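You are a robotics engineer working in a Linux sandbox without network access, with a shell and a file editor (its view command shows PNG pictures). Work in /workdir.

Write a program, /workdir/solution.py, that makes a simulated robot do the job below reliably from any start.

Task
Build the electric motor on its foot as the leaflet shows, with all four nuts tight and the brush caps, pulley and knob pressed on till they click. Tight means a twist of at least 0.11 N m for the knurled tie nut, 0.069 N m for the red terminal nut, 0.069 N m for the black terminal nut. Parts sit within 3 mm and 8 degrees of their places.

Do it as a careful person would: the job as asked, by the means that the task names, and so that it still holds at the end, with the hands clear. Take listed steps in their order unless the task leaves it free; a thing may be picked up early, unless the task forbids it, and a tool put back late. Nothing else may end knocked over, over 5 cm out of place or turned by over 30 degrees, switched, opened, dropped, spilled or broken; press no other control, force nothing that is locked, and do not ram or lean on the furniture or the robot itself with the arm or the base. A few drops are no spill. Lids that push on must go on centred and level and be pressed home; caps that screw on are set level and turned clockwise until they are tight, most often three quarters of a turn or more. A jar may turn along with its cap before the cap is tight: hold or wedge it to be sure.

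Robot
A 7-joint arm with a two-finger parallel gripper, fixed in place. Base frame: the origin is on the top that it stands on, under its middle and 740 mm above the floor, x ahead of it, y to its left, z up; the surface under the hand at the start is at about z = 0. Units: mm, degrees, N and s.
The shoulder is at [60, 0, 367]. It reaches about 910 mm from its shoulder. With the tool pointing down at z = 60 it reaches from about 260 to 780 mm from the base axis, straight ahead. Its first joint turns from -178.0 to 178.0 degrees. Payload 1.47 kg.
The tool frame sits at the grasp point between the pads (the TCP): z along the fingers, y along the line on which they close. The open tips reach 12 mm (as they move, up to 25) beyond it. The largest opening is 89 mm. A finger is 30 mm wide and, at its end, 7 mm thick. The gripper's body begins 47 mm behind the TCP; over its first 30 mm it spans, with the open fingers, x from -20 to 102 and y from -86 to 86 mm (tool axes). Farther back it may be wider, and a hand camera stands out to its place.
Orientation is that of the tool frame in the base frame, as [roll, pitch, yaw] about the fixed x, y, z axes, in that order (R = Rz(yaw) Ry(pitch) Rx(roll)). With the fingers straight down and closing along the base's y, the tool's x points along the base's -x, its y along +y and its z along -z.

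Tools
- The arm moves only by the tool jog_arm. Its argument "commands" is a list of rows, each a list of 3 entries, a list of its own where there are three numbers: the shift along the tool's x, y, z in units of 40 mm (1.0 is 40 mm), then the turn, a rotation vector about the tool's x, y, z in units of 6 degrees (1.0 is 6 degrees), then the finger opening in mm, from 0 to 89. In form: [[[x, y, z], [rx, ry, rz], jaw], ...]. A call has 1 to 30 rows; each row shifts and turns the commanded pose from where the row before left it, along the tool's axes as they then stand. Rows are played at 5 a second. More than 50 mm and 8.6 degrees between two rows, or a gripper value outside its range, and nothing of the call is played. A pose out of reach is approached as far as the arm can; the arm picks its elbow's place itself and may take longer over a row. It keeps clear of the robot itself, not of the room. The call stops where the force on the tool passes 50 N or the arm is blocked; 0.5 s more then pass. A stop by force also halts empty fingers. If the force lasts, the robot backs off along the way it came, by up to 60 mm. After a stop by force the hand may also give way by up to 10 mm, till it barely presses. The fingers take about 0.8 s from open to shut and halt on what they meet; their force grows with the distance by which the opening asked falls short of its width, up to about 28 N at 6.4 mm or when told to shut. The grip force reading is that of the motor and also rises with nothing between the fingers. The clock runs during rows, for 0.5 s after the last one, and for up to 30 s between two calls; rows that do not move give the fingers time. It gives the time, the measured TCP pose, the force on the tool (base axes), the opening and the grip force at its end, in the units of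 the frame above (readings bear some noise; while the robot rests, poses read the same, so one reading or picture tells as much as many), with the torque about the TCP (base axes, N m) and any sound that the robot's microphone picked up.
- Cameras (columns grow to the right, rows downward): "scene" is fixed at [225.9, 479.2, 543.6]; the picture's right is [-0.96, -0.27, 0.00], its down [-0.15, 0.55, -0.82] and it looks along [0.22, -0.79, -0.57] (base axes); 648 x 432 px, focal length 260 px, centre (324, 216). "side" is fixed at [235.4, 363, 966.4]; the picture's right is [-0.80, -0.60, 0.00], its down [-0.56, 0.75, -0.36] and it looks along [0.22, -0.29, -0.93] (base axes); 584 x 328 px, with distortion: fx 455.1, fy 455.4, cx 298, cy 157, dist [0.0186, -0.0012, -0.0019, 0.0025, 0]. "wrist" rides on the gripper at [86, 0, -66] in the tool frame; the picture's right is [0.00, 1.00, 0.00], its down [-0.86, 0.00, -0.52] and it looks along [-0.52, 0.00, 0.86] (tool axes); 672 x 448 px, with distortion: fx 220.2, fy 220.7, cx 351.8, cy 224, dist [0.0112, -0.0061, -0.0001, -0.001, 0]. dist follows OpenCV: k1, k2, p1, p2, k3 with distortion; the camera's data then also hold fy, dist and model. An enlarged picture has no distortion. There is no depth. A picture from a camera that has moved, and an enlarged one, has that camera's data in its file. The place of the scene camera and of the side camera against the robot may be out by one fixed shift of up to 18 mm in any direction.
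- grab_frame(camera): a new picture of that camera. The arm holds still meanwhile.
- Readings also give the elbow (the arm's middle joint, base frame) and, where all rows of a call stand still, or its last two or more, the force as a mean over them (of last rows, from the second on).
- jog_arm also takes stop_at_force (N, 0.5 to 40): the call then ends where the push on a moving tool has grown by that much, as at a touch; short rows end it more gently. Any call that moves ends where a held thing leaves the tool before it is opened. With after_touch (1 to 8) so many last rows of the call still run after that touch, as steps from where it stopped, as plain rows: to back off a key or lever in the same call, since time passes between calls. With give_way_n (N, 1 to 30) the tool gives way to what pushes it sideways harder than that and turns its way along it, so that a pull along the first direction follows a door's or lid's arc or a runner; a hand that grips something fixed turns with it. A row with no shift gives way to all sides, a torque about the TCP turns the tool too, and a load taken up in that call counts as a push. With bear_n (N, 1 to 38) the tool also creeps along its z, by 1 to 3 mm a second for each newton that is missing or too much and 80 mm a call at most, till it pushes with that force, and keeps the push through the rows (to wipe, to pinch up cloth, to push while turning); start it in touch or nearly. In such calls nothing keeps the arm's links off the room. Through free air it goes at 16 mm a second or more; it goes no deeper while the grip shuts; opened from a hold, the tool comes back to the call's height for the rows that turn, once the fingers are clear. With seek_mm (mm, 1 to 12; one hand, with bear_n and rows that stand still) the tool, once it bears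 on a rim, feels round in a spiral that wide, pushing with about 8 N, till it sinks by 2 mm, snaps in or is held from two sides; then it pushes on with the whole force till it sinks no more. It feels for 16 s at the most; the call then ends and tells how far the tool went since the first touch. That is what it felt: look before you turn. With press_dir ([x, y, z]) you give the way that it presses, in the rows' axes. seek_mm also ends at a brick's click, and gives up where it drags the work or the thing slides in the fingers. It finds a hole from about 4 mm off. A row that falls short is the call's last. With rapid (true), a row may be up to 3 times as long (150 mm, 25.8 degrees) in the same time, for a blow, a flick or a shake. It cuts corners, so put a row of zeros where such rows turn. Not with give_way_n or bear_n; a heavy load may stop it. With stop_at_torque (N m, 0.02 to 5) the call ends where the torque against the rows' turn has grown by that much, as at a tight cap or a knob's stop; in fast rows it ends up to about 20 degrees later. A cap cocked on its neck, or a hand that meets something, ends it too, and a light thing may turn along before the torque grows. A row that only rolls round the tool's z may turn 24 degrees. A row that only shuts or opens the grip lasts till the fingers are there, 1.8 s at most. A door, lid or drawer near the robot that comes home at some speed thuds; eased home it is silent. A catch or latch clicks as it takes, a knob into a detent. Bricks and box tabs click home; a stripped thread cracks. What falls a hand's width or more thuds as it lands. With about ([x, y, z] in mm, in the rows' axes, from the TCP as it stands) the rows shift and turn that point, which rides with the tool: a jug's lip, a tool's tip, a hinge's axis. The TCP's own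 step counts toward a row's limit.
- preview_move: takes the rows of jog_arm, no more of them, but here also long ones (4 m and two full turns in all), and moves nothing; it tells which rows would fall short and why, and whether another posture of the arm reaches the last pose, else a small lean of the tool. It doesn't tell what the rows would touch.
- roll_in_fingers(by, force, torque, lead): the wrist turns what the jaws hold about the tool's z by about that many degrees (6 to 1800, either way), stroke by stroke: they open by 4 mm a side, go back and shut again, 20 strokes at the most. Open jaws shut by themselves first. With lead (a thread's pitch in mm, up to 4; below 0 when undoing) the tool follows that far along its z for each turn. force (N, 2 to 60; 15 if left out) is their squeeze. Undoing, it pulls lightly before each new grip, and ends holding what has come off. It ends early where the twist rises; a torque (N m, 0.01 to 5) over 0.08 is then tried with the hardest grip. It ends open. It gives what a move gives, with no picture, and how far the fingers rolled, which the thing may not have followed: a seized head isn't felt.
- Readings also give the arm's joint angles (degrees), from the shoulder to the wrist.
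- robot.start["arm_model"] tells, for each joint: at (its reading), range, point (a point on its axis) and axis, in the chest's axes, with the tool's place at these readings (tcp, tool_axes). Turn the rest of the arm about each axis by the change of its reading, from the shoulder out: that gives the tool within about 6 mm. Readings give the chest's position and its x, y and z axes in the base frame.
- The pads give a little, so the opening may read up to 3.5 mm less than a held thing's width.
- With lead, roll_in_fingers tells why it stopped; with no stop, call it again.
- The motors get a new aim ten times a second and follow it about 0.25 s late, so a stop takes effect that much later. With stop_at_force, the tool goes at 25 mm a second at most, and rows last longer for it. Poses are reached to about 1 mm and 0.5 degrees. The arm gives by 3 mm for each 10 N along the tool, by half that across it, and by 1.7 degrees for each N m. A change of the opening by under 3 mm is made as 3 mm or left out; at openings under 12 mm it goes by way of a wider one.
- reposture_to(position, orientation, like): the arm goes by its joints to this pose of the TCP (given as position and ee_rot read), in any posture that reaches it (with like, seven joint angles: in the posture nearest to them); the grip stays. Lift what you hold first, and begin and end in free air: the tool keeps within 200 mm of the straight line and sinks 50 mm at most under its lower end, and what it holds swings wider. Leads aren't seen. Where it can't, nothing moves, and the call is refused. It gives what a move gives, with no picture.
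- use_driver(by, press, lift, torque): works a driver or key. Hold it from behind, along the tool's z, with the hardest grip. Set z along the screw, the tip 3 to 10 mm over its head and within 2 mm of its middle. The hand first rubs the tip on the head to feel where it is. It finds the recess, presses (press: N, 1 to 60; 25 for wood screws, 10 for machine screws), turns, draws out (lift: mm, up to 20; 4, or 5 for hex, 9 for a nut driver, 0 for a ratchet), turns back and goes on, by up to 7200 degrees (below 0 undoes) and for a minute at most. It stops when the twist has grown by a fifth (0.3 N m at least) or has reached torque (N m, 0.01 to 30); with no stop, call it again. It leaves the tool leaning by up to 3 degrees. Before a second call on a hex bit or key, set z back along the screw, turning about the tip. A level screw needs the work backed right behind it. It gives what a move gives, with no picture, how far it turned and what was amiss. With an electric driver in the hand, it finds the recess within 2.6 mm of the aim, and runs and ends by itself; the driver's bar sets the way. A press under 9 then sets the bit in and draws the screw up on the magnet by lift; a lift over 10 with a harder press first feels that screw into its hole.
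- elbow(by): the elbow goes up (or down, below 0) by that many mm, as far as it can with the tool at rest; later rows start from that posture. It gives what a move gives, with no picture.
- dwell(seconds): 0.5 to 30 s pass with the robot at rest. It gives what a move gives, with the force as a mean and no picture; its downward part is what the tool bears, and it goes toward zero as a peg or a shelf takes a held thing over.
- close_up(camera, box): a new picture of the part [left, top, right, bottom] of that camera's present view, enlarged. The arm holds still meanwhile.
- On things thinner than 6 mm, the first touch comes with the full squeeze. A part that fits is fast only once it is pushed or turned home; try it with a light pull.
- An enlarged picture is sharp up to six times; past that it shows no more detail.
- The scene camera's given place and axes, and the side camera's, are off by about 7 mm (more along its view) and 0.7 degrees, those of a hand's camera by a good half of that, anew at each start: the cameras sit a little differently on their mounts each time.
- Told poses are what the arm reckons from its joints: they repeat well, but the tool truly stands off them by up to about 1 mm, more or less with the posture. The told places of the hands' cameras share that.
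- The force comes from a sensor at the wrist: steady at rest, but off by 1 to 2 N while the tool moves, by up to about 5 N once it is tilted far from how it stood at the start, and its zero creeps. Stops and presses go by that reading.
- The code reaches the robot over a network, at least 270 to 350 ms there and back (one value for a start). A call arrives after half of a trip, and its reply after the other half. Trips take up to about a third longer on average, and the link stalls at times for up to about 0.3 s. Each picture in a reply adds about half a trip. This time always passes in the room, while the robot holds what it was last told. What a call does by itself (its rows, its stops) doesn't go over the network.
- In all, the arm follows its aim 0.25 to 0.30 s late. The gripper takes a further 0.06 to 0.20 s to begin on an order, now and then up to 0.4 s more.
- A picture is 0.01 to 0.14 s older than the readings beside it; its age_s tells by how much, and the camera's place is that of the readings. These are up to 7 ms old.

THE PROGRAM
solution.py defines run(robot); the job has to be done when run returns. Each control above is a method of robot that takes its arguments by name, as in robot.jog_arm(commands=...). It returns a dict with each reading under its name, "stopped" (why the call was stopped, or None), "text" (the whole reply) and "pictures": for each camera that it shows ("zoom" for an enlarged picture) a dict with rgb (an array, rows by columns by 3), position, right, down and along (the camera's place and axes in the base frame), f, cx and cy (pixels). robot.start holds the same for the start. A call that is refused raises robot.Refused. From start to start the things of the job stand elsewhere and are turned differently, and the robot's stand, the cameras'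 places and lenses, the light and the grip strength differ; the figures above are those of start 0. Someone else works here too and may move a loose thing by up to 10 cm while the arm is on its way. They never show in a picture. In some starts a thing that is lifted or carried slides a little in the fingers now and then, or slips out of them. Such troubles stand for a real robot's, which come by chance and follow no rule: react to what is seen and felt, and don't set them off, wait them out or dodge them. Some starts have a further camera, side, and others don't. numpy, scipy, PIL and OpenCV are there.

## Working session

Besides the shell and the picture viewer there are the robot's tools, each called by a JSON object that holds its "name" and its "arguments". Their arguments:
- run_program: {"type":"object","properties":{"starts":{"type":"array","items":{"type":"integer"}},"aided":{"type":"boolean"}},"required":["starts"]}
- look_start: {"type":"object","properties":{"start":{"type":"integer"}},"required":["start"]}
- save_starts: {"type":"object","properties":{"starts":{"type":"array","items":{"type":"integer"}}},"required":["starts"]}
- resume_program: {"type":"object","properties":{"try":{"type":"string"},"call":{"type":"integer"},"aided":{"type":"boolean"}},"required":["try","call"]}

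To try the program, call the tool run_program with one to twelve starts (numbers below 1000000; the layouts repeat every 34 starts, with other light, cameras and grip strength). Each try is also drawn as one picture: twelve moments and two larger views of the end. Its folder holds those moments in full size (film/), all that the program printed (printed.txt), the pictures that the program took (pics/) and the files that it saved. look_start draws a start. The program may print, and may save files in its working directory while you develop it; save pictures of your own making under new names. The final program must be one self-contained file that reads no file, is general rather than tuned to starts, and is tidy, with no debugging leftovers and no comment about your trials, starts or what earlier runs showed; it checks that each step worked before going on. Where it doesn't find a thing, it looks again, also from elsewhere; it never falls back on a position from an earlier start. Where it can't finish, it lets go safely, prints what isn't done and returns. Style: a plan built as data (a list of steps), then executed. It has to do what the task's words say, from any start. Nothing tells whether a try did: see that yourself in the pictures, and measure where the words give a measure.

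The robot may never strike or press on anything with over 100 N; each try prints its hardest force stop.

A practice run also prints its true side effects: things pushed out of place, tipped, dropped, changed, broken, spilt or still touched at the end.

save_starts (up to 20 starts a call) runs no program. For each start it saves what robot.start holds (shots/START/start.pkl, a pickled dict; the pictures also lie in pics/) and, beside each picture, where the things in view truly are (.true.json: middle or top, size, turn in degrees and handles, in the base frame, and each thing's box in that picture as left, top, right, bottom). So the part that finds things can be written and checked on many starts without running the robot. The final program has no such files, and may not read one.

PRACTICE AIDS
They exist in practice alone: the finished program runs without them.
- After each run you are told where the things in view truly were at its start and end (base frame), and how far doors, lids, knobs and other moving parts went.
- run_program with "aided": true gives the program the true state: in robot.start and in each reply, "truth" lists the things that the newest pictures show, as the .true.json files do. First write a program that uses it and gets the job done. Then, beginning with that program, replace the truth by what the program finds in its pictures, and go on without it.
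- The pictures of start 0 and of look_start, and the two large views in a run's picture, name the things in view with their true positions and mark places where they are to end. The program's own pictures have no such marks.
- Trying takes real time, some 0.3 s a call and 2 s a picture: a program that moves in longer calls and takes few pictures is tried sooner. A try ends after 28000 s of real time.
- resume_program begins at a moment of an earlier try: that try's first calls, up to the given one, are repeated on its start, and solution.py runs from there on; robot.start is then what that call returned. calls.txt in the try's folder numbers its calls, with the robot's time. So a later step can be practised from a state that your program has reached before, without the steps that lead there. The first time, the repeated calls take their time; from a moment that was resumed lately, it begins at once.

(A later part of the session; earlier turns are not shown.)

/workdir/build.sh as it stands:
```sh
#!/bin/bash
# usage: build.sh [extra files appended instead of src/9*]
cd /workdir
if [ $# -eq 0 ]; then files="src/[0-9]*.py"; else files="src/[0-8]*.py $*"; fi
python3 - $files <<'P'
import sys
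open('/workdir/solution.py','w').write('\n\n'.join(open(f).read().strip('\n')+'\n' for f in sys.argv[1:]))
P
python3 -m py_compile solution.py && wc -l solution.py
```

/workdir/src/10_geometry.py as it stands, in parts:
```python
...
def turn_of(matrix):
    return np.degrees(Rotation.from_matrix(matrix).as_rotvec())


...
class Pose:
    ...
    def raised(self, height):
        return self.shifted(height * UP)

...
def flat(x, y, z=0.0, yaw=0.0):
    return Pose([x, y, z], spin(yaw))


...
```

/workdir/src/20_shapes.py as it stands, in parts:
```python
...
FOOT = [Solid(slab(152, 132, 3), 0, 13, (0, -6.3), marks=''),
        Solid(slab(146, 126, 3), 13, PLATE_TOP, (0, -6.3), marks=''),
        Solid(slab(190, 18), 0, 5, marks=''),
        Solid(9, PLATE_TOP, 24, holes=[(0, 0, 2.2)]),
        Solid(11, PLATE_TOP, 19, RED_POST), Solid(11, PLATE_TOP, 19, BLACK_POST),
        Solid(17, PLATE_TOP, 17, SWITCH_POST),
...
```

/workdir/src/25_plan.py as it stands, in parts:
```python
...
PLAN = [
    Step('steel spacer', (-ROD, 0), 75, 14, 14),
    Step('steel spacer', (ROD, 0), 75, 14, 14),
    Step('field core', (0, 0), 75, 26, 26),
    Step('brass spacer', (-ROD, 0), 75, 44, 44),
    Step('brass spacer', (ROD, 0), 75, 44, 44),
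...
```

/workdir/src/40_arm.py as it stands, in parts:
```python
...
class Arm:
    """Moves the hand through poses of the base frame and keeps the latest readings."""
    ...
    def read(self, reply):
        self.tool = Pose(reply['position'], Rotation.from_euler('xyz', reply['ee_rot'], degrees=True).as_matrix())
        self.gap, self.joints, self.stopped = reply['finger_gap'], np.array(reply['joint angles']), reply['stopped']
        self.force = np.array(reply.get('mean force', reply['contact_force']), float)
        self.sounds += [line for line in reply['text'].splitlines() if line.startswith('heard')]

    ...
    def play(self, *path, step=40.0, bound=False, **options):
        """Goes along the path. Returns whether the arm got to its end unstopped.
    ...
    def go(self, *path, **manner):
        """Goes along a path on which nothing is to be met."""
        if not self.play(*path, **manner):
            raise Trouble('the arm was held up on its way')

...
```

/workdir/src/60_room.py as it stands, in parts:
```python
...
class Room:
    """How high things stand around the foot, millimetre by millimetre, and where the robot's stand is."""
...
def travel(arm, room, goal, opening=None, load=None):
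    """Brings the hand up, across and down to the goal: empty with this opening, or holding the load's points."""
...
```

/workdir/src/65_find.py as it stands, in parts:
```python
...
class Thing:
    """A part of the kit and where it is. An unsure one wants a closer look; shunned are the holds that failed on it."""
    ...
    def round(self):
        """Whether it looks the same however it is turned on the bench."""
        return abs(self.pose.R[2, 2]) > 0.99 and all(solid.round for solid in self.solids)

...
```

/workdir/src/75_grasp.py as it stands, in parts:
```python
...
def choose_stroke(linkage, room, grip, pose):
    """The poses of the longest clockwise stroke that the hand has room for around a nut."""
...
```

```bash
cd /workdir; cat src/80_fitter.py src/90_main.py
```

```text
# ---------------------------------------------------------------- the handwork

class Fitter:
    """Carries out the steps of the plan."""

    TRIES = 12

    def __init__(self, arm, bench):
        self.arm, self.bench, self.linkage = arm, bench, arm.linkage
        self.held, self.in_hand, self.misfits = None, None, 0

    def carry_out(self, step):
        part = None
        self.arm.sounds.clear()
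        for _ in range(self.TRIES):
            try:
                if part not in self.bench.built:
                    part = self.set_part(step)
                if step.torque or step.click:
                    (self.screw if step.torque else self.press)(step, part)
                return
            except Trouble as trouble:
                print(f'The {step.part}: {trouble}.')
                self.withdraw(step)
        raise Trouble(f'the {step.part} could not be fitted')

    def goals(self, step):
        return turned_poses(step.part, self.bench.foot * flat(*step.at, step.rest))

    def set_part(self, step):
        """Fetches a part, by way of the bench if it has to be turned up, and sets it at its place."""
        bench = self.bench
        if self.held and (self.misfits > 1 or self.held.grip != GRIPS[step.part]):
            self.put_aside()
        for _ in range(5):
            if self.held:
                return self.insert(step)
            thing = bench.locate(step.part)
            if self.sits(step, thing, step.rest):
                bench.take(thing)
                bench.built.append(thing)
                return thing
            move = choose_move(self.linkage, bench.room(thing), thing, self.goals(step))
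            if not move:
                self.slide_out(thing, self.goals(step))
                continue
            hand, parking = move
            self.pick(thing, hand)
            if parking:
                self.park(parking)
        raise Trouble('it cannot be turned up')

    def touch(self, tool):
        """Brings the shut finger tips down on what is at this pose. Returns whether they met something."""
        arm = self.arm
        travel(arm, self.bench.room(), tool.raised(25), 0)
        if arm.play(tool.raised(5), None, step=4, stop_at_force=6):
            arm.play(tool.raised(-4), None, step=1, stop_at_force=4)
        return bool(arm.stopped)

    def slide_out(self, thing, goals):
        """Draws a thing into the open under the shut finger tips."""
        arm, bench = self.arm, self.bench
        bench.doubt(thing)
        tool, shift = choose_slide(self.linkage, bench.room(thing), thing, goals)
        if self.touch(tool):
            arm.bear(4, 5, arm.aim.shifted(shift), None, step=2)
            thing.pose = thing.pose.shifted(shift)
        arm.back_off(20)

    def clear_of(self, thing, tool):
        """Poses up from the tool's till the open fingers are well above the thing."""
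        body = hand_around(thing.grip, OPEN_TO_TAKE)
        rise = max(35, thing.pose(skin_of(thing.kind))[:, 2].max() - tool(body)[:, 2].min() + 10)
        return way_up(self.linkage, self.bench.room(thing), tool, tool.p[2] + rise, body)

    def pick(self, thing, hand):
        arm, bench, width = self.arm, self.bench, thing.grip.width
        travel(arm, bench.room(), self.clear_of(thing, thing.pose * hand)[-1], width + OPEN_TO_TAKE)
        turning = 0 if thing.round else 5
        fit = bench.fit(thing, [bench.picture_of(thing, 30)], [3, 3, 0, 0, 0, turning], 4)
        if fit.support < 0.35:
            bench.doubt(thing)
            raise Trouble('it is not where it was')
        thing.pose = fit.pose
        try:
            self.close_on(thing, thing.pose * hand)
        except Trouble:
            thing.shunned.append(thing.pose * hand)
            bench.doubt(thing)
            raise
        thing.pose = bench.fit(thing, [bench.picture_of(thing)], [1, 1, 0, 0, 0, turning], 1.5).pose
        bench.take(thing)
        self.held, self.in_hand, self.misfits = thing, arm.tool.inverse() * thing.pose, 0
        if not arm.play(arm.aim.raised(12), step=4, stop_at_force=15):
            raise Trouble('it does not come up with the hand')

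    def close_on(self, thing, tool):
        """Lowers the open fingers around a thing and shuts them. Where the thing lies low, they feel for the ground."""
        arm, width = self.arm, thing.grip.width
        way = self.clear_of(thing, tool)[::-1]
        feeling = self.bench.room(thing).around(tool(hand_around(thing.grip, OPEN_TO_TAKE)), 1.0) < 0
        stretch = max(tip_reach(width) - tip_reach(width + OPEN_TO_TAKE), 0) * -tool.R[2, 2]
        arm.go(way[0], None)
        if arm.play(*way[1:], tool.raised(3 * feeling), None, step=4, stop_at_force=6) and feeling:
            arm.play(tool.raised(-2 - stretch), None, step=0.7, stop_at_force=3)
        if not arm.stopped:
            arm.settle(tool, 0.6)
        elif arm.tool.p[2] < tool.p[2] + 1.8:
            arm.back_off(0.6 + stretch)
        else:
            raise Trouble('the fingers met something')
        arm.go(max(width - 8, 0), None, bound=True)
        if abs(arm.gap - width) > 2.5:
            raise Trouble('the fingers did not close on it')

    def carry(self, pose):
        """Brings the held part to this pose, then looks whether it has slid down in the fingers and allows for it."""
        arm, bench, part = self.arm, self.bench, self.held
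        travel(arm, bench.room(), pose * self.in_hand.inverse(), load=self.in_hand(skin_of(part.kind)))
        part.pose = arm.tool * self.in_hand
        rise, clarity = bench.gauge(part, bench.picture_of(part, 40), -16, 3)
        if clarity > 0.4 and rise < -1.9:
            self.in_hand = arm.tool.inverse() * part.pose.raised(rise)

    def let_go(self, pose):
        """Opens the fingers and draws them away from the part, which is then expected at this pose."""
        arm, part = self.arm, self.held
        arm.go(arm.gap + OPEN_TO_LEAVE, None, bound=True)
        self.held, part.pose, part.unsure = None, pose, True
        self.bench.loose.append(part)
        arm.go(*self.clear_of(part, arm.aim), None, step=12)

    def park(self, pose):
        """Sets the held part down on the bench."""
        arm, kind = self.arm, self.held.kind
        self.carry(pose.raised(22))
        tool, fall = pose * self.in_hand.inverse(), pose(skin_of(kind))[:, 2].min()
        if arm.play(tool.raised(4), None, step=3, stop_at_force=5):
            arm.play(tool.raised(-fall - 3), None, step=0.7, stop_at_force=3)
        self.mind_hold()
        arm.back_off(0.5)
        self.let_go(pose.raised(-fall))

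    def put_aside(self):
        part, hand, room = self.held, self.in_hand.inverse(), self.bench.room()
        tilt = min((0, 90, 180), key=lambda tilt: set_down(part, hand, tilt)[1])
        pose = next(parkings(self.linkage, room, part, hand, tilt, parking_spots(self.linkage, room, part)), None)
        if pose is None:
            raise Trouble('there is no room to set it down')
        self.park(pose)

    def holding(self):
        return self.held and abs(self.arm.gap - self.held.grip.width) < 2.5

    def mind_hold(self):
        if not self.holding():
            raise Trouble('it slipped out of the fingers')

    def insert(self, step):
        arm, bench, part = self.arm, self.bench, self.held
        self.misfits += 1
        goal = easiest_goal(self.linkage, bench.room(), part.grip, self.in_hand.inverse(), self.goals(step))[1]
        if goal is None:
            raise Trouble('the hand has no room at its place')
        way_in = step.entry - step.rest
        self.carry(goal.raised(way_in + 20))
        tool, first = goal * self.in_hand.inverse(), np.zeros(3)
        if part.kind == 'brush plate':
            shaft = next(thing for thing in bench.built if thing.kind == 'armature')
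            first = vec((shaft.pose([0, 0, 86]) - goal.p)[:2], 0)
        if arm.play(tool.shifted(first).raised(way_in + 4), None, step=4, stop_at_force=6):
            arm.settle(tool.shifted(first).raised(way_in + 4))
        if first.any():
            self.thread(tool.p[2] + way_in - 6, 2.5, 0)
            arm.go(tool.raised(way_in - 8), step=1, bound=True)
        self.thread(tool.p[2], min(2.5, 0.6 * way_in), 1.5 if step.rest == step.seat or step.torque or step.click else 0)
        self.let_go(goal)
        bench.take(part)
        bench.built.append(part)
        self.check(step, part, step.rest if step.torque or step.click else step.seat)
        return part

    def thread(self, height, short, beyond):
        """Lowers the held part till the tool is at most this short of the height, feeling for the hole where it stops."""
        arm = self.arm
        for seek in (2, 3, 4, None):
            arm.play(arm.aim.at_height(height - beyond), None, step=1, stop_at_force=4)
            self.mind_hold()
            if arm.tool.p[2] < height + short:
                return
            if seek:
                arm.bear(4, 3, seek_mm=seek)
        raise Trouble('it does not go on')

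    def sits(self, step, thing, highest):
        *at, height = self.bench.foot.inside(thing.pose.p)
        return thing.pose.lean < 6 and np.hypot(*np.subtract(at, step.at)) < 2 and step.seat - 2 < height < highest + 2

    def check(self, step, part, height):
        """Looks whether the part sits at its place and height, from several sides if one picture leaves doubt."""
        bench = self.bench
        part.pose, part.unsure = part.pose.at_height(height), False
        view = bench.picture_of(part, 30)
        if part.kind == 'armature':
            part.pose = bench.fit(part, [view], [0.3, 0.3, 0.3, 3, 3, 0], 4).pose
        rise, clarity = bench.gauge(part, view, -5, 10)
        if clarity > 0.3 and abs(rise) < 2:
            return
        due = part.pose
        if bench.examine(part) and self.sits(step, part, height):
            part.pose = due
            return
        bench.built.remove(part)
        bench.loose.append(part)
        part.unsure = True
        raise Trouble('it does not sit at its place')

    def screw(self, step, nut):
        """Turns the nut down stroke by stroke, till two strokes in a row end at the torque."""
        arm, bench, opening = self.arm, self.bench, nut.grip.width + OPEN_TO_LEAVE
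        stroke = choose_stroke(self.linkage, bench.room(nut), nut.grip, nut.pose.at_height(step.seat))
        travel(arm, bench.room(), stroke[0].raised(25), opening)
        if not arm.play(stroke[0], None, step=4, stop_at_force=6):
            raise Trouble('the fingers met something')
        turned, stops = 0, 0
        while stops < 2:
            if turned > 4000:
                raise Trouble('it does not get tight')
            arm.go(0, None, bound=True)
            if abs(arm.gap - nut.grip.width) > 2.5:
                break
            arm.play(*stroke[1::1 if stops else 2], stop_at_torque=step.torque)
            stops = stops + 1 if arm.stopped else 0
            reached = int(np.argmin([hand.apart(arm.tool)[1] for hand in stroke]))
            turned += 5 * max(reached, 1)
            arm.go(opening, *stroke[:reached][::-2], stroke[0])
        arm.go(opening, arm.aim.raised(30), None, step=12)
        self.check(step, nut, step.seat)
        if stops < 2:
            raise Trouble('the fingers did not close on it')

    def clicked(self):
        return any('snap' in sound for sound in self.arm.sounds)

    def press(self, step, part):
        """Presses on the part's top with the shut finger tips, harder and harder, till it clicks."""
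        arm, bench = self.arm, self.bench
        tool = choose_push(self.linkage, bench.room(part), part.pose([0, 0, skin_of(part.kind)[:, 2].max()]))
        for force in (12, 18, 24, 30, 36) if self.touch(tool) else ():
            if not self.clicked():
                arm.bear(force, 8)
        arm.back_off(20)
        arm.go(part.grip.width + OPEN_TO_LEAVE, None)
        self.check(step, part, step.seat)
        if not self.clicked():
            raise Trouble('it does not click')

    def withdraw(self, step=None):
        """Takes the hand up and away from its work, with the part if it still holds one that comes along."""
        arm, bench = self.arm, self.bench
        arm.play(None, None, bound=True)
        if self.holding():
            arm.play(arm.aim.raised(15), None, step=3, stop_at_force=15)
        if self.held and (arm.stopped or not self.holding()):
            self.lose(step)
        if not self.held and arm.jaw < arm.gap - 1:
            arm.play(arm.gap + OPEN_TO_LEAVE, None, bound=True)
        body = hand_points(round(arm.gap), round(arm.gap))
        arm.play(*way_up(self.linkage, bench.room(), arm.tool, max(arm.tool.p[2] + 20, 180), body), None, step=12)
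        if self.held and not self.holding():
            self.lose(step)

    def lose(self, step):
        """Notes where the part that has left the hand may be: stuck there, down its pin, back in its block or nearby."""
        part, self.held, home = self.held, None, self.bench.taken[-1]
        part.pose, part.unsure = self.arm.tool * self.in_hand, True
        if abs(self.arm.gap - part.grip.width) < 2.5:
            self.bench.loose.append(part)
        elif step and np.linalg.norm((part.pose.p - self.goals(step)[0].p)[:2]) < 4:
            part.pose = part.pose.at_height(step.rest)
            self.bench.loose.append(part)
        elif in_block(home) and np.linalg.norm((part.pose.p - home.pose.p)[:2]) < 30:
            part.pose = home.pose
            self.bench.loose.append(part)
        else:
            self.bench.miss(part.pose.p)

    def finish(self):
        """Leaves the hand empty and clear of everything."""
        try:
            if self.held:
                self.put_aside()
        except Trouble as trouble:
            print(f'The part in the hand: {trouble}.')
        self.withdraw()
def run(robot):
    arm, fitter, done = Arm(robot), None, 0
    try:
        fitter = Fitter(arm, Bench(arm, Eye(robot, arm)))
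        for step in PLAN:
            fitter.carry_out(step)
            done += 1
        print('The motor is built.')
    except Trouble as trouble:
        print(f'Stopped, as {trouble}. Not done: {", ".join(step.part for step in PLAN[done:])}.')
    if fitter:
        fitter.finish()
```

```bash
cd /workdir; ./build.sh; rm -rf src_bak4; cp -r src src_bak4
```

```text
2060 solution.py
```

{"name": "run_program", "arguments": {"starts": [170,171,172,173,174,175,176,177]}}

```text
start 170: the program ran to its end; ended at 2196 s after 878 calls; force stops 0; side effects: none; picture: runs/041_start170/film.png
truly, at the start (base frame, mm): steel spacer middle [511.0, 187.0, 6.0], turned -116.0 degrees; brass spacer middle [315.0, 92.0, 8.0], turned 31.0 degrees; steel spacer middle [393.0, 292.0, 6.0], turned 119.0 degrees; brass spacer middle [784.0, 182.0, 8.0], turned 110.0 degrees; field core middle [627.0, 214.0, 9.0], turned -136.0 degrees; field coil middle [453.0, 221.0, 22.0], turned -155.0 degrees; motor armature middle [602.0, 372.0, 43.0], turned 165.0 degrees; brush plate middle [425.0, -96.0, 15.0], turned -143.0 degrees; carbon brush middle [717.0, 141.0, 16.0], turned -153.0 degrees; carbon brush middle [683.0, 124.0, 16.0], turned -153.0 degrees; copper switch wheel middle [635.0, 82.0, 6.0], turned 75.0 degrees; knurled tie nut middle [515.0, -57.0, 5.0], turned -95.0 degrees; knurled tie nut middle [343.0, -189.0, 5.0], turned -62.0 degrees; brush cap middle [370.0, -12.0, 8.0], turned 119.0 degrees; brush cap middle [151.0, -48.0, 8.0], turned -77.0 degrees; teal motor pulley middle [356.0, 206.0, 7.0], turned 145.0 degrees
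truly, at the end (base frame, mm): steel spacer middle [523.0, 102.0, 20.0], turned -146.0 degrees; brass spacer middle [522.0, 103.0, 52.0], turned 21.0 degrees; steel spacer middle [464.0, 43.0, 20.0], turned 84.0 degrees; brass spacer middle [463.0, 43.0, 52.0], turned 100.0 degrees; field core middle [502.0, 63.0, 35.0], turned -135.0 degrees; field coil middle [522.0, 44.0, 36.0], turned 45.0 degrees; motor armature middle [493.0, 73.0, 59.0], turned 135.0 degrees; brush plate middle [493.0, 73.0, 65.0], turned -135.0 degrees; carbon brush middle [484.0, 82.0, 68.0], turned 167.0 degrees; carbon brush middle [502.0, 63.0, 68.0], turned 172.0 degrees; copper switch wheel middle [423.0, 75.0, 23.0], turned 85.0 degrees; knurled tie nut middle [523.0, 102.0, 68.0], turned -96.0 degrees; knurled tie nut middle [463.0, 43.0, 68.0], turned -85.0 degrees; brush cap middle [502.0, 63.0, 74.0], turned 79.0 degrees; brush cap middle [484.0, 82.0, 74.0], turned -121.0 degrees; teal motor pulley middle [493.0, 73.0, 99.0], turned 115.0 degrees
The motor is built.

start 171: the program ran to its end; ended at 2204 s after 876 calls; force stops 0; side effects: none; picture: runs/041_start171/film.png
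truly, at the start (base frame, mm): steel spacer middle [585.0, -324.0, 6.0], turned -114.0 degrees; brass spacer middle [384.0, -284.0, 8.0], turned 133.0 degrees; steel spacer middle [171.0, -52.0, 6.0], turned -8.0 degrees; brass spacer middle [317.0, -285.0, 8.0], turned 41.0 degrees; field core middle [11.0, -242.0, 9.0], turned -54.0 degrees; field coil middle [232.0, -297.0, 22.0], turned -62.0 degrees; motor armature middle [308.0, -223.0, 43.0], turned -175.0 degrees; brush plate middle [625.0, -123.0, 15.0], turned 2.0 degrees; carbon brush middle [201.0, -122.0, 16.0], turned 22.0 degrees; carbon brush middle [236.0, -107.0, 16.0], turned 22.0 degrees; copper switch wheel middle [460.0, -58.0, 6.0], turned -58.0 degrees; knurled tie nut middle [397.0, -63.0, 5.0], turned 41.0 degrees; knurled tie nut middle [622.0, -288.0, 5.0], turned -18.0 degrees; brush cap middle [709.0, -229.0, 8.0], turned 166.0 degrees; brush cap middle [723.0, -102.0, 8.0], turned 39.0 degrees; teal motor pulley middle [640.0, -6.0, 7.0], turned 95.0 degrees
truly, at the end (base frame, mm): steel spacer middle [408.0, -153.0, 20.0], turned -105.0 degrees; brass spacer middle [408.0, -154.0, 52.0], turned 153.0 degrees; steel spacer middle [492.0, -153.0, 20.0], turned -17.0 degrees; brass spacer middle [492.0, -154.0, 52.0], turned 71.0 degrees; field core middle [450.0, -140.0, 35.0], turned 0.0 degrees; field coil middle [450.0, -113.0, 36.0], turned 180.0 degrees; motor armature middle [450.0, -153.0, 59.0], turned -154.0 degrees; brush plate middle [450.0, -154.0, 65.0], turned 0.0 degrees; copper switch wheel middle [498.0, -205.0, 23.0], turned -159.0 degrees; knurled tie nut middle [408.0, -153.0, 68.0], turned 99.0 degrees; knurled tie nut middle [492.0, -153.0, 68.0], turned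 -32.0 degrees; brush cap middle [450.0, -141.0, 74.0], turned 110.0 degrees; brush cap middle [450.0, -167.0, 74.0], turned -21.0 degrees; teal motor pulley middle [450.0, -153.0, 99.0], turned 95.0 degrees; cream switch knob middle [498.0, -205.0, 36.0], turned 66.0 degrees; red terminal nut middle [392.0, -205.0, 25.0], turned -175.0 degrees
The motor is built.

start 172: the program ran to its end; ended at 2285 s after 889 calls; force stops 0; side effects: none; picture: runs/041_start172/film.png
truly, at the start (base frame, mm): steel spacer middle [447.0, -184.0, 6.0], turned 116.0 degrees; brass spacer middle [481.0, -41.0, 8.0], turned 37.0 degrees; steel spacer middle [405.0, 184.0, 6.0], turned -145.0 degrees; brass spacer middle [611.0, -248.0, 8.0], turned -89.0 degrees; field core middle [584.0, 10.0, 9.0], turned 42.0 degrees; field coil middle [390.0, -144.0, 22.0], turned 152.0 degrees; motor armature middle [378.0, 21.0, 43.0], turned -22.0 degrees; brush plate middle [746.0, -277.0, 15.0], turned -31.0 degrees; copper switch wheel middle [633.0, -94.0, 6.0], turned -168.0 degrees; knurled tie nut middle [706.0, -355.0, 5.0], turned 130.0 degrees; knurled tie nut middle [431.0, -397.0, 5.0], turned 66.0 degrees; brush cap middle [705.0, -195.0, 8.0], turned 116.0 degrees; brush cap middle [800.0, -171.0, 8.0], turned 125.0 degrees; teal motor pulley middle [599.0, -423.0, 7.0], turned 77.0 degrees; cream switch knob middle [352.0, -184.0, 7.0], turned -136.0 degrees; red terminal nut middle [581.0, -286.0, 6.0], turned 168.0 degrees
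truly, at the end (base frame, mm): steel spacer middle [534.0, -114.0, 20.0], turned 126.0 degrees; brass spacer middle [594.0, -173.0, 52.0], turned 45.0 degrees; steel spacer middle [594.0, -173.0, 20.0], turned 175.0 degrees; brass spacer middle [534.0, -114.0, 52.0], turned -79.0 degrees; field core middle [573.0, -135.0, 35.0], turned -45.0 degrees; field coil middle [593.0, -115.0, 36.0], turned 135.0 degrees; motor armature middle [563.0, -143.0, 59.0], turned -42.0 degrees; brush plate middle [563.0, -143.0, 65.0], turned -45.0 degrees; copper switch wheel middle [561.0, -214.0, 23.0], turned 71.0 degrees; knurled tie nut middle [534.0, -114.0, 68.0], turned 126.0 degrees; knurled tie nut middle [593.0, -173.0, 68.0], turned 74.0 degrees; brush cap middle [572.0, -134.0, 74.0], turned 166.0 degrees; brush cap middle [554.0, -153.0, 75.0], turned -174.0 degrees; teal motor pulley middle [563.0, -143.0, 99.0], turned 97.0 degrees; cream switch knob middle [561.0, -214.0, 36.0], turned -125.0 degrees; red terminal nut middle [486.0, -139.0, 25.0], turned -167.0 degrees
The brush cap: it does not go on.
The motor is built.

start 173: the program ran to its end; ended at 2151 s after 854 calls; force stops 0; side effects: none; picture: runs/041_start173/film.png
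truly, at the start (base frame, mm): steel spacer middle [233.0, 556.0, 6.0], turned 174.0 degrees; brass spacer middle [456.0, 718.0, 8.0], turned -60.0 degrees; steel spacer middle [173.0, 392.0, 6.0], turned -1.0 degrees; brass spacer middle [408.0, 629.0, 8.0], turned 174.0 degrees; field core middle [90.0, 592.0, 9.0], turned -176.0 degrees; field coil middle [69.0, 431.0, 22.0], turned -177.0 degrees; motor armature middle [391.0, 423.0, 43.0], turned -105.0 degrees; brush plate middle [358.0, 212.0, 15.0], turned -87.0 degrees; carbon brush middle [379.0, 563.0, 16.0], turned -68.0 degrees; carbon brush middle [393.0, 528.0, 16.0], turned -68.0 degrees; copper switch wheel middle [378.0, 341.0, 6.0], turned -105.0 degrees; knurled tie nut middle [266.0, 256.0, 5.0], turned -166.0 degrees; knurled tie nut middle [255.0, 304.0, 5.0], turned -179.0 degrees; brush cap middle [359.0, 127.0, 8.0], turned -98.0 degrees; brush cap middle [406.0, 481.0, 8.0], turned -115.0 degrees; teal motor pulley middle [275.0, 549.0, 7.0], turned 8.0 degrees
truly, at the end (base frame, mm): steel spacer middle [297.0, 359.0, 20.0], turned -126.0 degrees; brass spacer middle [296.0, 358.0, 52.0], turned -60.0 degrees; steel spacer middle [297.0, 443.0, 20.0], turned -12.0 degrees; brass spacer middle [296.0, 442.0, 52.0], turned 173.0 degrees; field core middle [310.0, 401.0, 35.0], turned -90.0 degrees; field coil middle [338.0, 400.0, 36.0], turned 90.0 degrees; motor armature middle [297.0, 400.0, 59.0], turned -95.0 degrees; brush plate middle [297.0, 401.0, 65.0], turned -90.0 degrees; copper switch wheel middle [245.0, 352.0, 23.0], turned -74.0 degrees; knurled tie nut middle [297.0, 358.0, 68.0], turned -165.0 degrees; knurled tie nut middle [297.0, 442.0, 68.0], turned 140.0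 degrees; brush cap middle [284.0, 401.0, 74.0], turned -108.0 degrees; brush cap middle [310.0, 401.0, 74.0], turned 156.0 degrees; teal motor pulley middle [297.0, 400.0, 99.0], turned -2.0 degrees; cream switch knob middle [245.0, 352.0, 36.0], turned 175.0 degrees; red terminal nut middle [245.0, 458.0, 25.0], turned -131.0 degrees
The motor is built.

start 174: the program ran to its end; ended at 2529 s after 1057 calls; force stops 0; side effects: none; picture: runs/041_start174/film.png
truly, at the start (base frame, mm): steel spacer middle [162.0, 406.0, 6.0], turned 140.0 degrees; brass spacer middle [323.0, 353.0, 8.0], turned 164.0 degrees; steel spacer middle [370.0, 207.0, 6.0], turned 121.0 degrees; brass spacer middle [237.0, 238.0, 8.0], turned 82.0 degrees; field core middle [8.0, 373.0, 9.0], turned 57.0 degrees; field coil middle [257.0, 86.0, 22.0], turned -93.0 degrees; motor armature middle [214.0, 186.0, 43.0], turned 28.0 degrees; brush plate middle [619.0, 273.0, 15.0], turned 24.0 degrees; copper switch wheel middle [607.0, 118.0, 6.0], turned -115.0 degrees; knurled tie nut middle [374.0, 393.0, 5.0], turned 25.0 degrees; knurled tie nut middle [588.0, 195.0, 5.0], turned -73.0 degrees; brush cap middle [398.0, 55.0, 8.0], turned 124.0 degrees; brush cap middle [690.0, 145.0, 8.0], turned -14.0 degrees; teal motor pulley middle [722.0, 381.0, 7.0], turned 179.0 degrees; cream switch knob middle [545.0, 175.0, 7.0], turned 111.0 degrees; red terminal nut middle [417.0, 186.0, 6.0], turned -123.0 degrees
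truly, at the end (base frame, mm): steel spacer middle [493.0, 297.0, 20.0], turned 130.0 degrees; brass spacer middle [408.0, 297.0, 52.0], turned 154.0 degrees; steel spacer middle [408.0, 297.0, 20.0], turned 91.0 degrees; brass spacer middle [493.0, 297.0, 52.0], turned 62.0 degrees; field core middle [450.0, 310.0, 35.0], turned 0.0 degrees; field coil middle [450.0, 338.0, 36.0], turned 0.0 degrees; motor armature middle [450.0, 297.0, 59.0], turned 19.0 degrees; brush plate middle [451.0, 296.0, 65.0], turned 0.0 degrees; copper switch wheel middle [498.0, 244.0, 23.0], turned -155.0 degrees; knurled tie nut middle [408.0, 297.0, 68.0], turned -74.0 degrees; knurled tie nut middle [492.0, 297.0, 68.0], turned -76.0 degrees; brush cap middle [451.0, 309.0, 74.0], turned -167.0 degrees; brush cap middle [451.0, 283.0, 74.0], turned 63.0 degrees; teal motor pulley middle [450.0, 297.0, 99.0], turned -174.0 degrees; cream switch knob middle [498.0, 245.0, 36.0], turned 111.0 degrees; red terminal nut middle [392.0, 245.0, 25.0], turned -139.0 degrees
The field core: the arm was held up on its way.
The field core: the arm was held up on its way.
The brush cap: it does not go on.
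The motor is built.

start 175: the program ran to its end; ended at 2233 s after 872 calls; force stops 0; side effects: none; picture: runs/041_start175/film.png
truly, at the start (base frame, mm): steel spacer middle [630.0, 84.0, 6.0], turned 174.0 degrees; brass spacer middle [402.0, 153.0, 8.0], turned 82.0 degrees; steel spacer middle [565.0, 380.0, 6.0], turned -178.0 degrees; brass spacer middle [629.0, 274.0, 8.0], turned 56.0 degrees; field core middle [536.0, 224.0, 9.0], turned -132.0 degrees; field coil middle [406.0, 273.0, 22.0], turned -6.0 degrees; motor armature middle [653.0, 318.0, 43.0], turned -123.0 degrees; brush plate middle [367.0, -82.0, 15.0], turned -128.0 degrees; carbon brush middle [734.0, 172.0, 16.0], turned -137.0 degrees; carbon brush middle [706.0, 146.0, 16.0], turned -137.0 degrees; copper switch wheel middle [469.0, -123.0, 6.0], turned 9.0 degrees; knurled tie nut middle [277.0, -54.0, 5.0], turned 171.0 degrees; knurled tie nut middle [282.0, -129.0, 5.0], turned -90.0 degrees; brush cap middle [377.0, 58.0, 8.0], turned 166.0 degrees; brush cap middle [166.0, -8.0, 8.0], turned 4.0 degrees; teal motor pulley middle [361.0, 179.0, 7.0], turned -128.0 degrees
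truly, at the end (base frame, mm): steel spacer middle [523.0, 102.0, 20.0], turned -175.0 degrees; brass spacer middle [522.0, 102.0, 52.0], turned 52.0 degrees; steel spacer middle [463.0, 43.0, 20.0], turned 152.0 degrees; brass spacer middle [463.0, 43.0, 52.0], turned 16.0 degrees; field core middle [502.0, 64.0, 35.0], turned -135.0 degrees; field coil middle [522.0, 44.0, 36.0], turned -135.0 degrees; motor armature middle [493.0, 73.0, 59.0], turned -143.0 degrees; brush plate middle [493.0, 73.0, 65.0], turned -135.0 degrees; copper switch wheel middle [422.0, 76.0, 23.0], turned 39.0 degrees; knurled tie nut middle [523.0, 102.0, 68.0], turned -166.0 degrees; knurled tie nut middle [463.0, 43.0, 68.0], turned -77.0 degrees; brush cap middle [502.0, 63.0, 75.0], turned 97.0 degrees; brush cap middle [484.0, 82.0, 75.0], turned -35.0 degrees; teal motor pulley middle [493.0, 73.0, 99.0], turned -158.0 degrees; cream switch knob middle [422.0, 76.0, 36.0], turned -46.0 degrees; red terminal nut middle [497.0, 151.0, 25.0], turned 74.0 degrees
The motor is built.

start 176: the program ran to its end; ended at 2302 s after 926 calls; force stops 0; side effects: none; picture: runs/041_start176/film.png
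truly, at the start (base frame, mm): steel spacer middle [631.0, 281.0, 6.0], turned 136.0 degrees; brass spacer middle [408.0, 220.0, 8.0], turned -59.0 degrees; steel spacer middle [374.0, 145.0, 6.0], turned -21.0 degrees; brass spacer middle [105.0, 352.0, 8.0], turned -48.0 degrees; field core middle [306.0, 273.0, 9.0], turned -23.0 degrees; field coil middle [174.0, 248.0, 22.0], turned -18.0 degrees; motor armature middle [391.0, 314.0, 37.0], turned 156.0 degrees; brush plate middle [661.0, 376.0, 15.0], turned 8.0 degrees; carbon brush middle [309.0, 410.0, 16.0], turned -2.0 degrees; carbon brush middle [347.0, 409.0, 16.0], turned -2.0 degrees; copper switch wheel middle [478.0, 417.0, 6.0], turned -61.0 degrees; knurled tie nut middle [445.0, 152.0, 5.0], turned -137.0 degrees; knurled tie nut middle [709.0, 63.0, 5.0], turned -146.0 degrees; brush cap middle [697.0, 479.0, 8.0], turned 63.0 degrees; brush cap middle [719.0, 435.0, 8.0], turned 114.0 degrees; teal motor pulley middle [774.0, 242.0, 7.0], turned 43.0 degrees
truly, at the end (base frame, mm): steel spacer middle [458.0, 297.0, 20.0], turned 157.0 degrees; brass spacer middle [458.0, 296.0, 52.0], turned -49.0 degrees; steel spacer middle [543.0, 297.0, 20.0], turned -19.0 degrees; brass spacer middle [542.0, 297.0, 52.0], turned -97.0 degrees; field core middle [500.0, 310.0, 35.0], turned 0.0 degrees; field coil middle [501.0, 338.0, 36.0], turned 0.0 degrees; motor armature middle [500.0, 297.0, 59.0], turned -161.0 degrees; brush plate middle [500.0, 297.0, 65.0], turned 179.0 degrees; copper switch wheel middle [548.0, 245.0, 23.0], turned -131.0 degrees; knurled tie nut middle [458.0, 297.0, 68.0], turned -135.0 degrees; knurled tie nut middle [542.0, 297.0, 68.0], turned -142.0 degrees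; brush cap middle [500.0, 284.0, 74.0], turned 84.0 degrees; brush cap middle [500.0, 310.0, 74.0], turned 174.0 degrees; teal motor pulley middle [500.0, 297.0, 99.0], turned 55.0 degrees; cream switch knob middle [548.0, 245.0, 36.0], turned 156.0 degrees; red terminal nut middle [442.0, 245.0, 25.0], turned -132.0 degrees
The motor is built.

start 177: the program ran to its end; ended at 2180 s after 883 calls; force stops 0; side effects: none; picture: runs/041_start177/film.png
truly, at the start (base frame, mm): steel spacer middle [339.0, 88.0, 6.0], turned -139.0 degrees; brass spacer middle [271.0, 70.0, 8.0], turned -113.0 degrees; steel spacer middle [469.0, 404.0, 6.0], turned -139.0 degrees; brass spacer middle [273.0, -31.0, 8.0], turned 59.0 degrees; field core middle [256.0, 283.0, 9.0], turned -6.0 degrees; field coil middle [159.0, 374.0, 22.0], turned 70.0 degrees; motor armature middle [362.0, 40.0, 43.0], turned 21.0 degrees; brush plate middle [624.0, 223.0, 15.0], turned 28.0 degrees; carbon brush middle [257.0, 398.0, 16.0], turned -9.0 degrees; copper switch wheel middle [600.0, 343.0, 6.0], turned -171.0 degrees; knurled tie nut middle [322.0, 198.0, 5.0], turned -56.0 degrees; knurled tie nut middle [309.0, 134.0, 5.0], turned 38.0 degrees; brush cap middle [467.0, 141.0, 8.0], turned -155.0 degrees; brush cap middle [720.0, 304.0, 8.0], turned -176.0 degrees; teal motor pulley middle [698.0, 410.0, 7.0], turned -175.0 degrees; cream switch knob middle [475.0, 360.0, 7.0], turned -172.0 degrees
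truly, at the end (base frame, mm): steel spacer middle [492.0, 247.0, 20.0], turned -69.0 degrees; brass spacer middle [409.0, 247.0, 52.0], turned -93.0 degrees; steel spacer middle [408.0, 247.0, 20.0], turned -29.0 degrees; brass spacer middle [492.0, 246.0, 52.0], turned 99.0 degrees; field core middle [450.0, 260.0, 35.0], turned 0.0 degrees; field coil middle [450.0, 288.0, 36.0], turned 0.0 degrees; motor armature middle [450.0, 247.0, 59.0], turned 41.0 degrees; brush plate middle [451.0, 247.0, 65.0], turned 0.0 degrees; copper switch wheel middle [498.0, 195.0, 23.0], turned 130.0 degrees; knurled tie nut middle [408.0, 247.0, 68.0], turned -74.0 degrees; knurled tie nut middle [492.0, 247.0, 68.0], turned 22.0 degrees; brush cap middle [451.0, 260.0, 74.0], turned -155.0 degrees; brush cap middle [451.0, 234.0, 74.0], turned -105.0 degrees; teal motor pulley middle [450.0, 247.0, 99.0], turned 165.0 degrees; cream switch knob middle [498.0, 195.0, 36.0], turned 168.0 degrees; red terminal nut middle [392.0, 195.0, 25.0], turned -162.0 degrees
The motor is built.
```

```bash
cd /workdir; cp solution.py solution_041.py; grep -n -i -E "slip|left|leav|thud|stopped" runs/041_start174/calls.txt | head; head -5 runs/041_start174/calls.txt; ls runs/041_start174 runs/041_start174/film
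```

```text
1 4.9 s close_up
2 6.7 s jog_arm
3 8.7 s reposture_to
4 9.1 s close_up
5 11.2 s reposture_to
runs/041_start174:
calls.txt
film
film.png
pics
printed.txt
solution.py

runs/041_start174/film:
00_0s.png
01_51s.png
02_147s.png
03_236s.png
04_369s.png
05_569s.png
06_876s.png
07_1085s.png
08_1344s.png
09_1656s.png
10_2261s.png
11_2529s.png
```

View /workdir/runs/041_start174/film.png

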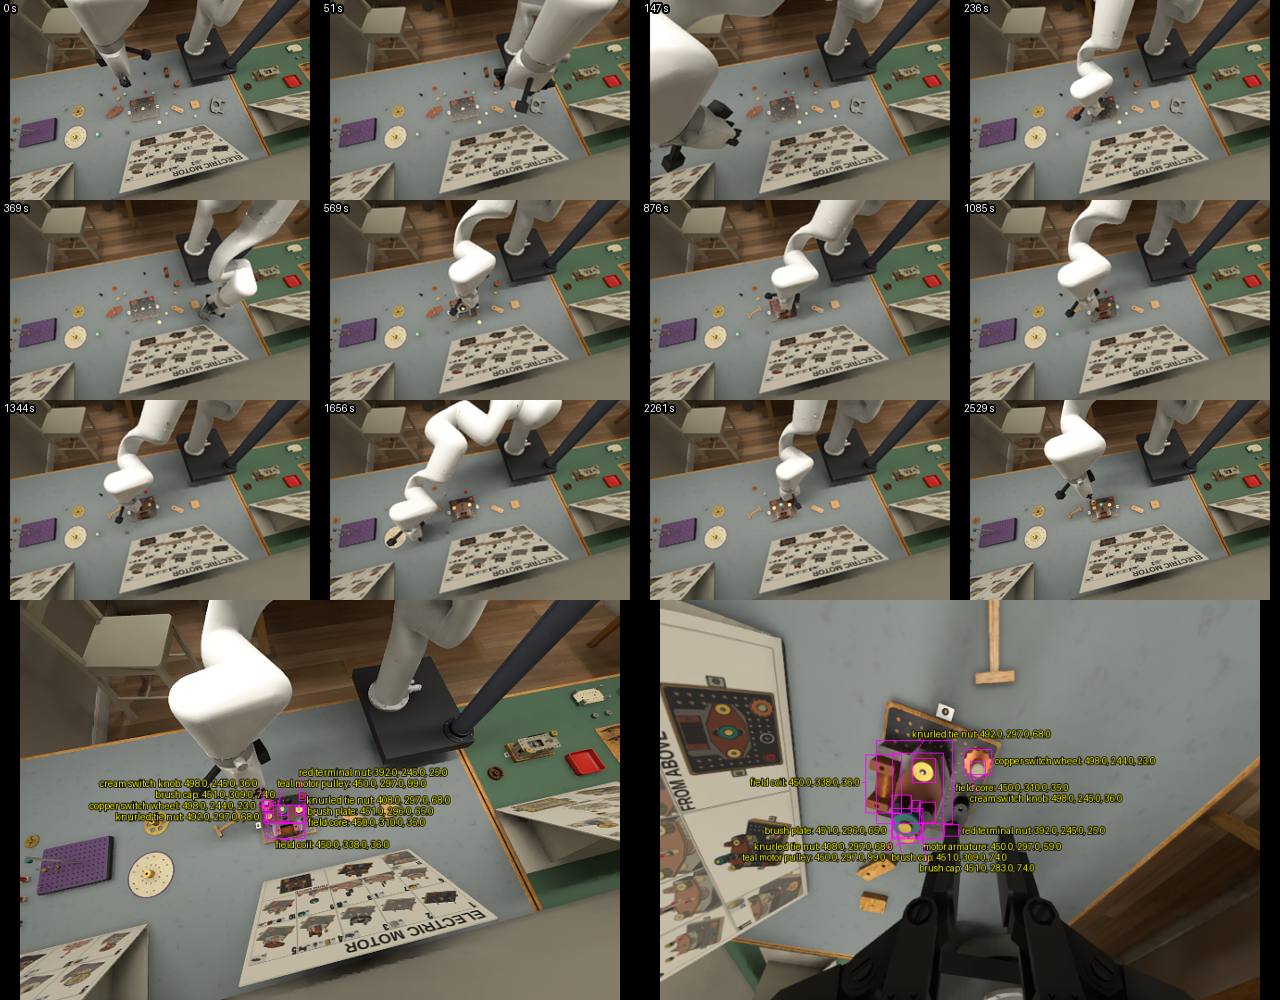

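```bash
cd /workdir; tail -3 runs/041_start174/calls.txt; cat dev/x_res.py; cat dev/common.py; cat dev/hooks.py; cat dev/x_slip.py
```

```text
1055 2524.3 s close_up
1056 2526.0 s jog_arm
1057 2529.1 s jog_arm
_run2=run
def run(robot):
    global RESUME
    if robot.start['time']>1:
        _S['spy']=spy=Spy(robot)
        for p in sorted(glob.glob('/workdir/runs/%s/state_*.pkl'%RUNS),key=os.path.getmtime):
            n=p.split('state_')[1][:-4]
            line=[l for l in open(os.path.dirname(p)+'/trace.txt') if ' STEP %s '%n in l]
            if line and abs(int(line[0].split()[1][1:])-robot.start['time'])<1.5:
                if np.linalg.norm(load_state(p,spy)['f'].arm.tool.p-robot.start['position'])<1: RESUME=p; break
        else: raise SystemExit('no state')
    _run2(robot)
RUNS='0[3-9][4-9]_*'
import pickle, os, time, json, glob
np.set_printoptions(precision=2,suppress=True,linewidth=200)
class Spy:
    """logs calls; counts them"""
    Refused=None
    def __init__(s,robot,n=0): s.r=robot; s.start=robot.start; s.Refused=robot.Refused; s.n=n; s.t=0; s.log=open('calls_full.txt','w')
    def __getattr__(s,name):
        f=getattr(s.r,name)
        def g(**k):
            r=f(**k); s.n+=1; s.t=r.get('time',s.t)
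            s.log.write('#%d %s %s\n'%(s.n,name,{a:(b if a!='commands' else len(b)) for a,b in k.items()}))
            if 'position' in r: s.log.write('   '+' | '.join(l for l in r['text'].split('\n') if not l.startswith('chest') and not l.startswith('truth'))[:900]+'\n')
            s.log.flush(); return r
        return g
def save_state(name,spy,**objs):
    class P(pickle.Pickler):
        def persistent_id(s,o):
            if o is spy: return 'robot'
            if isinstance(o,type) and o.__module__==Pose.__module__: return 'cls:'+o.__name__
    with open(f'state_{name}.pkl','wb') as f: P(f).dump(dict(objs,n=spy.n))
    print('STATE',name,'call',spy.n)
def load_state(path,spy):
    class U(pickle.Unpickler):
        def persistent_load(s,p): return spy if p=='robot' else globals()[p[4:]]
    d=U(open(path,'rb')).load(); spy.n=d['n']; return d
def note(tag,view,items=()):
    im=view.rgb[:,:,::-1].copy()
    for it in items:
        pts,n=view.edges(it[1],it[0],1.0)
        for u in view.project(it[0](pts)): cv2.circle(im,tuple(np.round(u*8).astype(int)),7,it[2] if len(it)>2 else (0,255,0),-1,cv2.LINE_AA,3)
    note.n=getattr(note,'n',0)+1; os.makedirs('o',exist_ok=True); cv2.imwrite('o/%03d_%s.jpg'%(note.n,tag.replace(' ','_')),im)
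# dev hooks: log to trace.txt, overlays to o/, states for resuming
import traceback
_T=open('trace.txt','w'); _S={}
def tr(*a):
    print('#%d t%d'%(_S['spy'].n,_S['spy'].t),*[np.round(x,2) if isinstance(x,(float,np.floating,np.ndarray)) else x for x in a],file=_T); _T.flush()
def hook(cls,name,before=None,after=None):
    f=getattr(cls,name) if cls else globals()[name]
    def g(*a,**k):
        if before: before(*a,**k)
        r=f(*a,**k)
        if after: after(r,*a,**k)
        return r
    if cls: setattr(cls,name,g)
    else: globals()[name]=g
import sys
def _fit(r,b,thing,views,freedom,reach):
    who=sys._getframe(2).f_code.co_name
    if who=='appraise': return
    note('%s_%s'%(thing.kind,who),views[0],[(r.pose,thing.solids)])
    tr('  fit',who,'o%03d'%note.n,'sup',r.support,'n',r.seen,'d',r.pose.p-thing.pose.p,turn_of(r.pose.R@thing.pose.R.T))
hook(Bench,'fit',after=_fit)
def _gauge(r,b,thing,view,lo,hi):
    views=[view]
    who=sys._getframe(2).f_code.co_name
    note('%s_%s'%(thing.kind,who),views[0],[(thing.pose.raised(r[0]),thing.solids)])
    tr('  gauge',who,thing.kind,'o%03d'%note.n,'rise',float(r[0]),'clarity',float(r[1]),'SLIDE' if who=='carry' and r[0]<-1.9 and r[1]>.4 else '')
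hook(Bench,'gauge',after=_gauge)
def _around(r,b,thing): _S['around']=r
hook(Bench,'pictures_around',after=_around)
def _ex0(b,thing): _S['ex']=thing.pose
def _examine(r,b,thing):
    if not _S['around']: return tr('  EXAMINE no views',thing.kind)
    vs=_S['around']; sh=appraise(thing,vs,b.screens(thing))
    for v in vs: note('%s_examine'%thing.kind,v,[(thing.pose,thing.solids)]); pass
    tr('  EXAMINE',thing.kind,r,'o%03d'%note.n,'views',len(vs),'clarity',float(sh.clarity),'at',b.foot.inside(thing.pose.p),'lean',thing.pose.lean,'was',b.foot.inside(_S['ex'].p),_S['ex'].lean,'paint',float(paint_match(thing,vs,b.colour)))
    with open('examine_%03d.pkl'%note.n,'wb') as o: _P(o).dump(dict(views=vs,thing=thing,guess=_S['ex'],screens=b.screens(thing),colour=b.colour,foot=b.foot))
hook(Bench,'examine',before=_ex0,after=_examine)
def _move(r,linkage,room,thing,goals,tilts=None):
    if tilts is not None: return
    hand,park=r or (None,None)
    if hand is not None:
        t=thing.pose*hand; tr('  grip',thing.kind,'at',room.foot.inside(thing.pose.p).round(),'tilt',round(thing.pose.lean),'lean',round(180-hand.lean),'world',round(180-t.lean),'twist',round(linkage.twist_of(t)),'margin',room.around(t(hand_around(thing.grip,OPEN_TO_TAKE))),'touch',touch_of(thing.grip,hand),*(['PARK',room.foot.inside(park.p).round(),'tilt',round(park.lean),'fall',float(park(skin_of(thing.kind))[:,2].min())] if park else []))
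    else: tr('  grip none',thing.kind,room.foot.inside(thing.pose.p).round())
hook(None,'choose_move',after=_move)
hook(None,'choose_stroke',after=lambda r,*a:tr('  stroke',5*(len(r)-1)))
def _play(r,arm,*path,**o):
    f=_S.get('fitter')
    if arm.stopped and 'stop_at_torque' not in o or 'bear_n' in o or not r and not arm.stopped or o.get('stop_at_force') in (3,4):
        tr('   play',{k:v for k,v in o.items() if k not in('press_dir','step','bound')},'part',f.bench.foot.inside((arm.tool*f.in_hand).p) if f and f.held else f.bench.foot.inside(arm.tool.p) if f else '','F',arm.force,'gap',arm.gap,str(arm.stopped)[:28],arm.sounds[-1:] or '')
hook(Arm,'play',after=_play)
def _step(f,step):
    _S['fitter']=f; i=PLAN.index(step); tr('STEP',i,step.part,'sounds',f.arm.sounds or '')
    with open(f'state_{i}.pkl','wb') as o: _P(o).dump(dict(f=f,n=_S['spy'].n,i=i))
class _P(pickle.Pickler):
    def persistent_id(s,o):
        if o is _S['spy']: return 'robot'
        if isinstance(o,type) and o.__module__==Pose.__module__: return 'cls:'+o.__name__
    def reducer_override(s,o):
        if isinstance(o,View): pass
        return NotImplemented
hook(Fitter,'carry_out',before=_step)
def _trouble(s,*a): Exception.__init__(s,*a); f=_S.get('fitter'); tr('TROUBLE',*a,'in',*[sys._getframe(i).f_code.co_name for i in (1,2,3)],*([f.bench.foot.inside(f.arm.tool.p).round(),f.arm.gap,f.arm.stopped] if f else []))
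Trouble.__init__=_trouble
def _stock(r,b,m):
    tr('stock missing',b.missing(),'low',[(t.kind,b.foot.inside(t.pose.p).round().tolist(),round(t.pose.lean)) for t in b.loose if t.unsure])
    _S['stock']=_S.get('stock',0)+1
    for v in m.views: pass
    with open('stock_%d.pkl'%_S['stock'],'wb') as o: _P(o).dump(dict(foot=b.foot,colour=b.colour,mount=b.eye.mount,views=[(v.told.p,v.centre,v.screens) for v in m.views],loose=b.loose,built=b.built))
hook(Bench,'take_stock',after=_stock)
_run=run
def run(robot):
    _S['spy']=spy=Spy(robot)
    if RESUME:
        d=load_state(RESUME,spy); f=d['f']; arm=f.arm; _S['fitter']=f
        if 'EXTRA' in globals(): return EXTRA(f)
        for step in PLAN[d['i']:]: f.carry_out(step)
        return
    _run(spy)
RESUME=None
# practice only: lets parts fall somewhere on their way, as a slip would
P_DROP=.5; NEAR=.55; SKIP_SCREW=True
_carry=Fitter.carry; _done=set()
def _carry2(f,pose):
    arm,b=f.arm,f.bench; i=_S['i']; R=np.random.default_rng(int(abs(b.foot.p[0]*1000))+i)
    if i in _done or R.random()>(P_DROP(i) if callable(P_DROP) else P_DROP): return _carry(f,pose)
    _done.add(i); goal=pose*f.in_hand.inverse(); load=f.in_hand(skin_of(f.held.kind))
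    up,down=plan_route(arm,b.room(),goal,np.vstack([hand_points(round(arm.gap)+1,round(arm.gap)),load]))
    arm.go(*up[2::2],up[-1]); J=postures_between(arm.joints,f.linkage.posture(down[0]))
    path=[f.linkage.place(J[0]+s*(J[-1]-J[0]))[0] for s in np.linspace(0,1,60)]
    d=np.array([np.linalg.norm((p.p-path[-1].p)[:2]) for p in path])
    k=int(np.argmin(abs(d-R.uniform(0,min(90,d[0]) if R.random()<NEAR else d[0])))); k=min(k,58)
    arm.swing(path[k]); way=unit(path[-1].p-path[k].p)*min(R.uniform(5,40),d[k])
    rows,g=arm.rows([arm.aim.shifted(way)],max(np.linalg.norm(way)/4,.1)); w=arm.gap
    for r in rows: r[2]=min(w+25,89)
    arm.read(arm.robot.jog_arm(commands=rows)); arm.aim=arm.tool; arm.play(max(w-8,0),None,None)
    tr('SAB drop',f.held.kind,b.foot.inside((arm.tool*f.in_hand).p).round())
    raise Trouble('the arm was held up on its way')
Fitter.carry=_carry2
_co=Fitter.carry_out
def _co2(f,step): _S['i']=PLAN.index(step); _co(f,step)
Fitter.carry_out=_co2
if SKIP_SCREW: Fitter.screw=lambda f,step,nut:None
```

```bash
cd /workdir; cat > dev/x_torq.py <<'E'
def run(robot):
    arm=Arm(robot); eye_pic=lambda:robot.grab_frame(camera='wrist')
    foot=flat(450.3,296.7,0,0)
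    built=[Thing(s.part,foot*flat(*s.at,s.seat)) for s in PLAN]
    def truth(p):
        r=eye_pic(); best=None
        for t in r['truth']:
            if 'nut' in t['name']:
                m=np.array(t.get('middle',t.get('top')))
                if np.linalg.norm(m[:2]-p[:2])<6: best=(t['name'],m.tolist(),t.get('turn',t.get('turned',t)))
        return best
    for s,nut in zip(PLAN,built):
        if not s.torque: continue
        room=Room(foot,0,[(foot,FOOT)]+[t.body for t in built if t is not nut]); full=Room(foot,0,[(foot,FOOT)]+[t.body for t in built])
        stroke=choose_stroke(arm.linkage,room,nut.grip,nut.pose); mid=stroke[len(stroke)//2]; op=nut.grip.width+6
        travel(arm,full,mid.raised(25),op)
        print(s.part,'before',truth(nut.pose.p))
        for way in (1,-1):
          for thr in ((.11,.14,.17) if s.part=='tie nut' else (.069,.1,.13)) if way>0 else ((.07,.09,.11,.13,.15,.18) if s.part=='tie nut' else (.05,.069,.09,.11,.13)):
            arm.play(mid,None,step=4,stop_at_force=6); arm.go(0,None,bound=True)
            a=arm.tool
            r=robot.jog_arm(commands=[[[0,0,0],[0,0,way*.1],0]]*25,stop_at_torque=thr); arm.read(r); arm.aim=arm.tool
            d=turn_of(a.R.T@arm.tool.R)[2]; tq=r['ft_torque']
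            arm.go(op,None); arm.go(mid.raised(25),None,step=10)
            print('  way',way,'thr',thr,'stopped',bool(r['stopped']),'hand turned',round(d,1),'torque',tq,truth(nut.pose.p))
E
./build.sh dev/x_torq.py
```

```text
2073 solution.py
```

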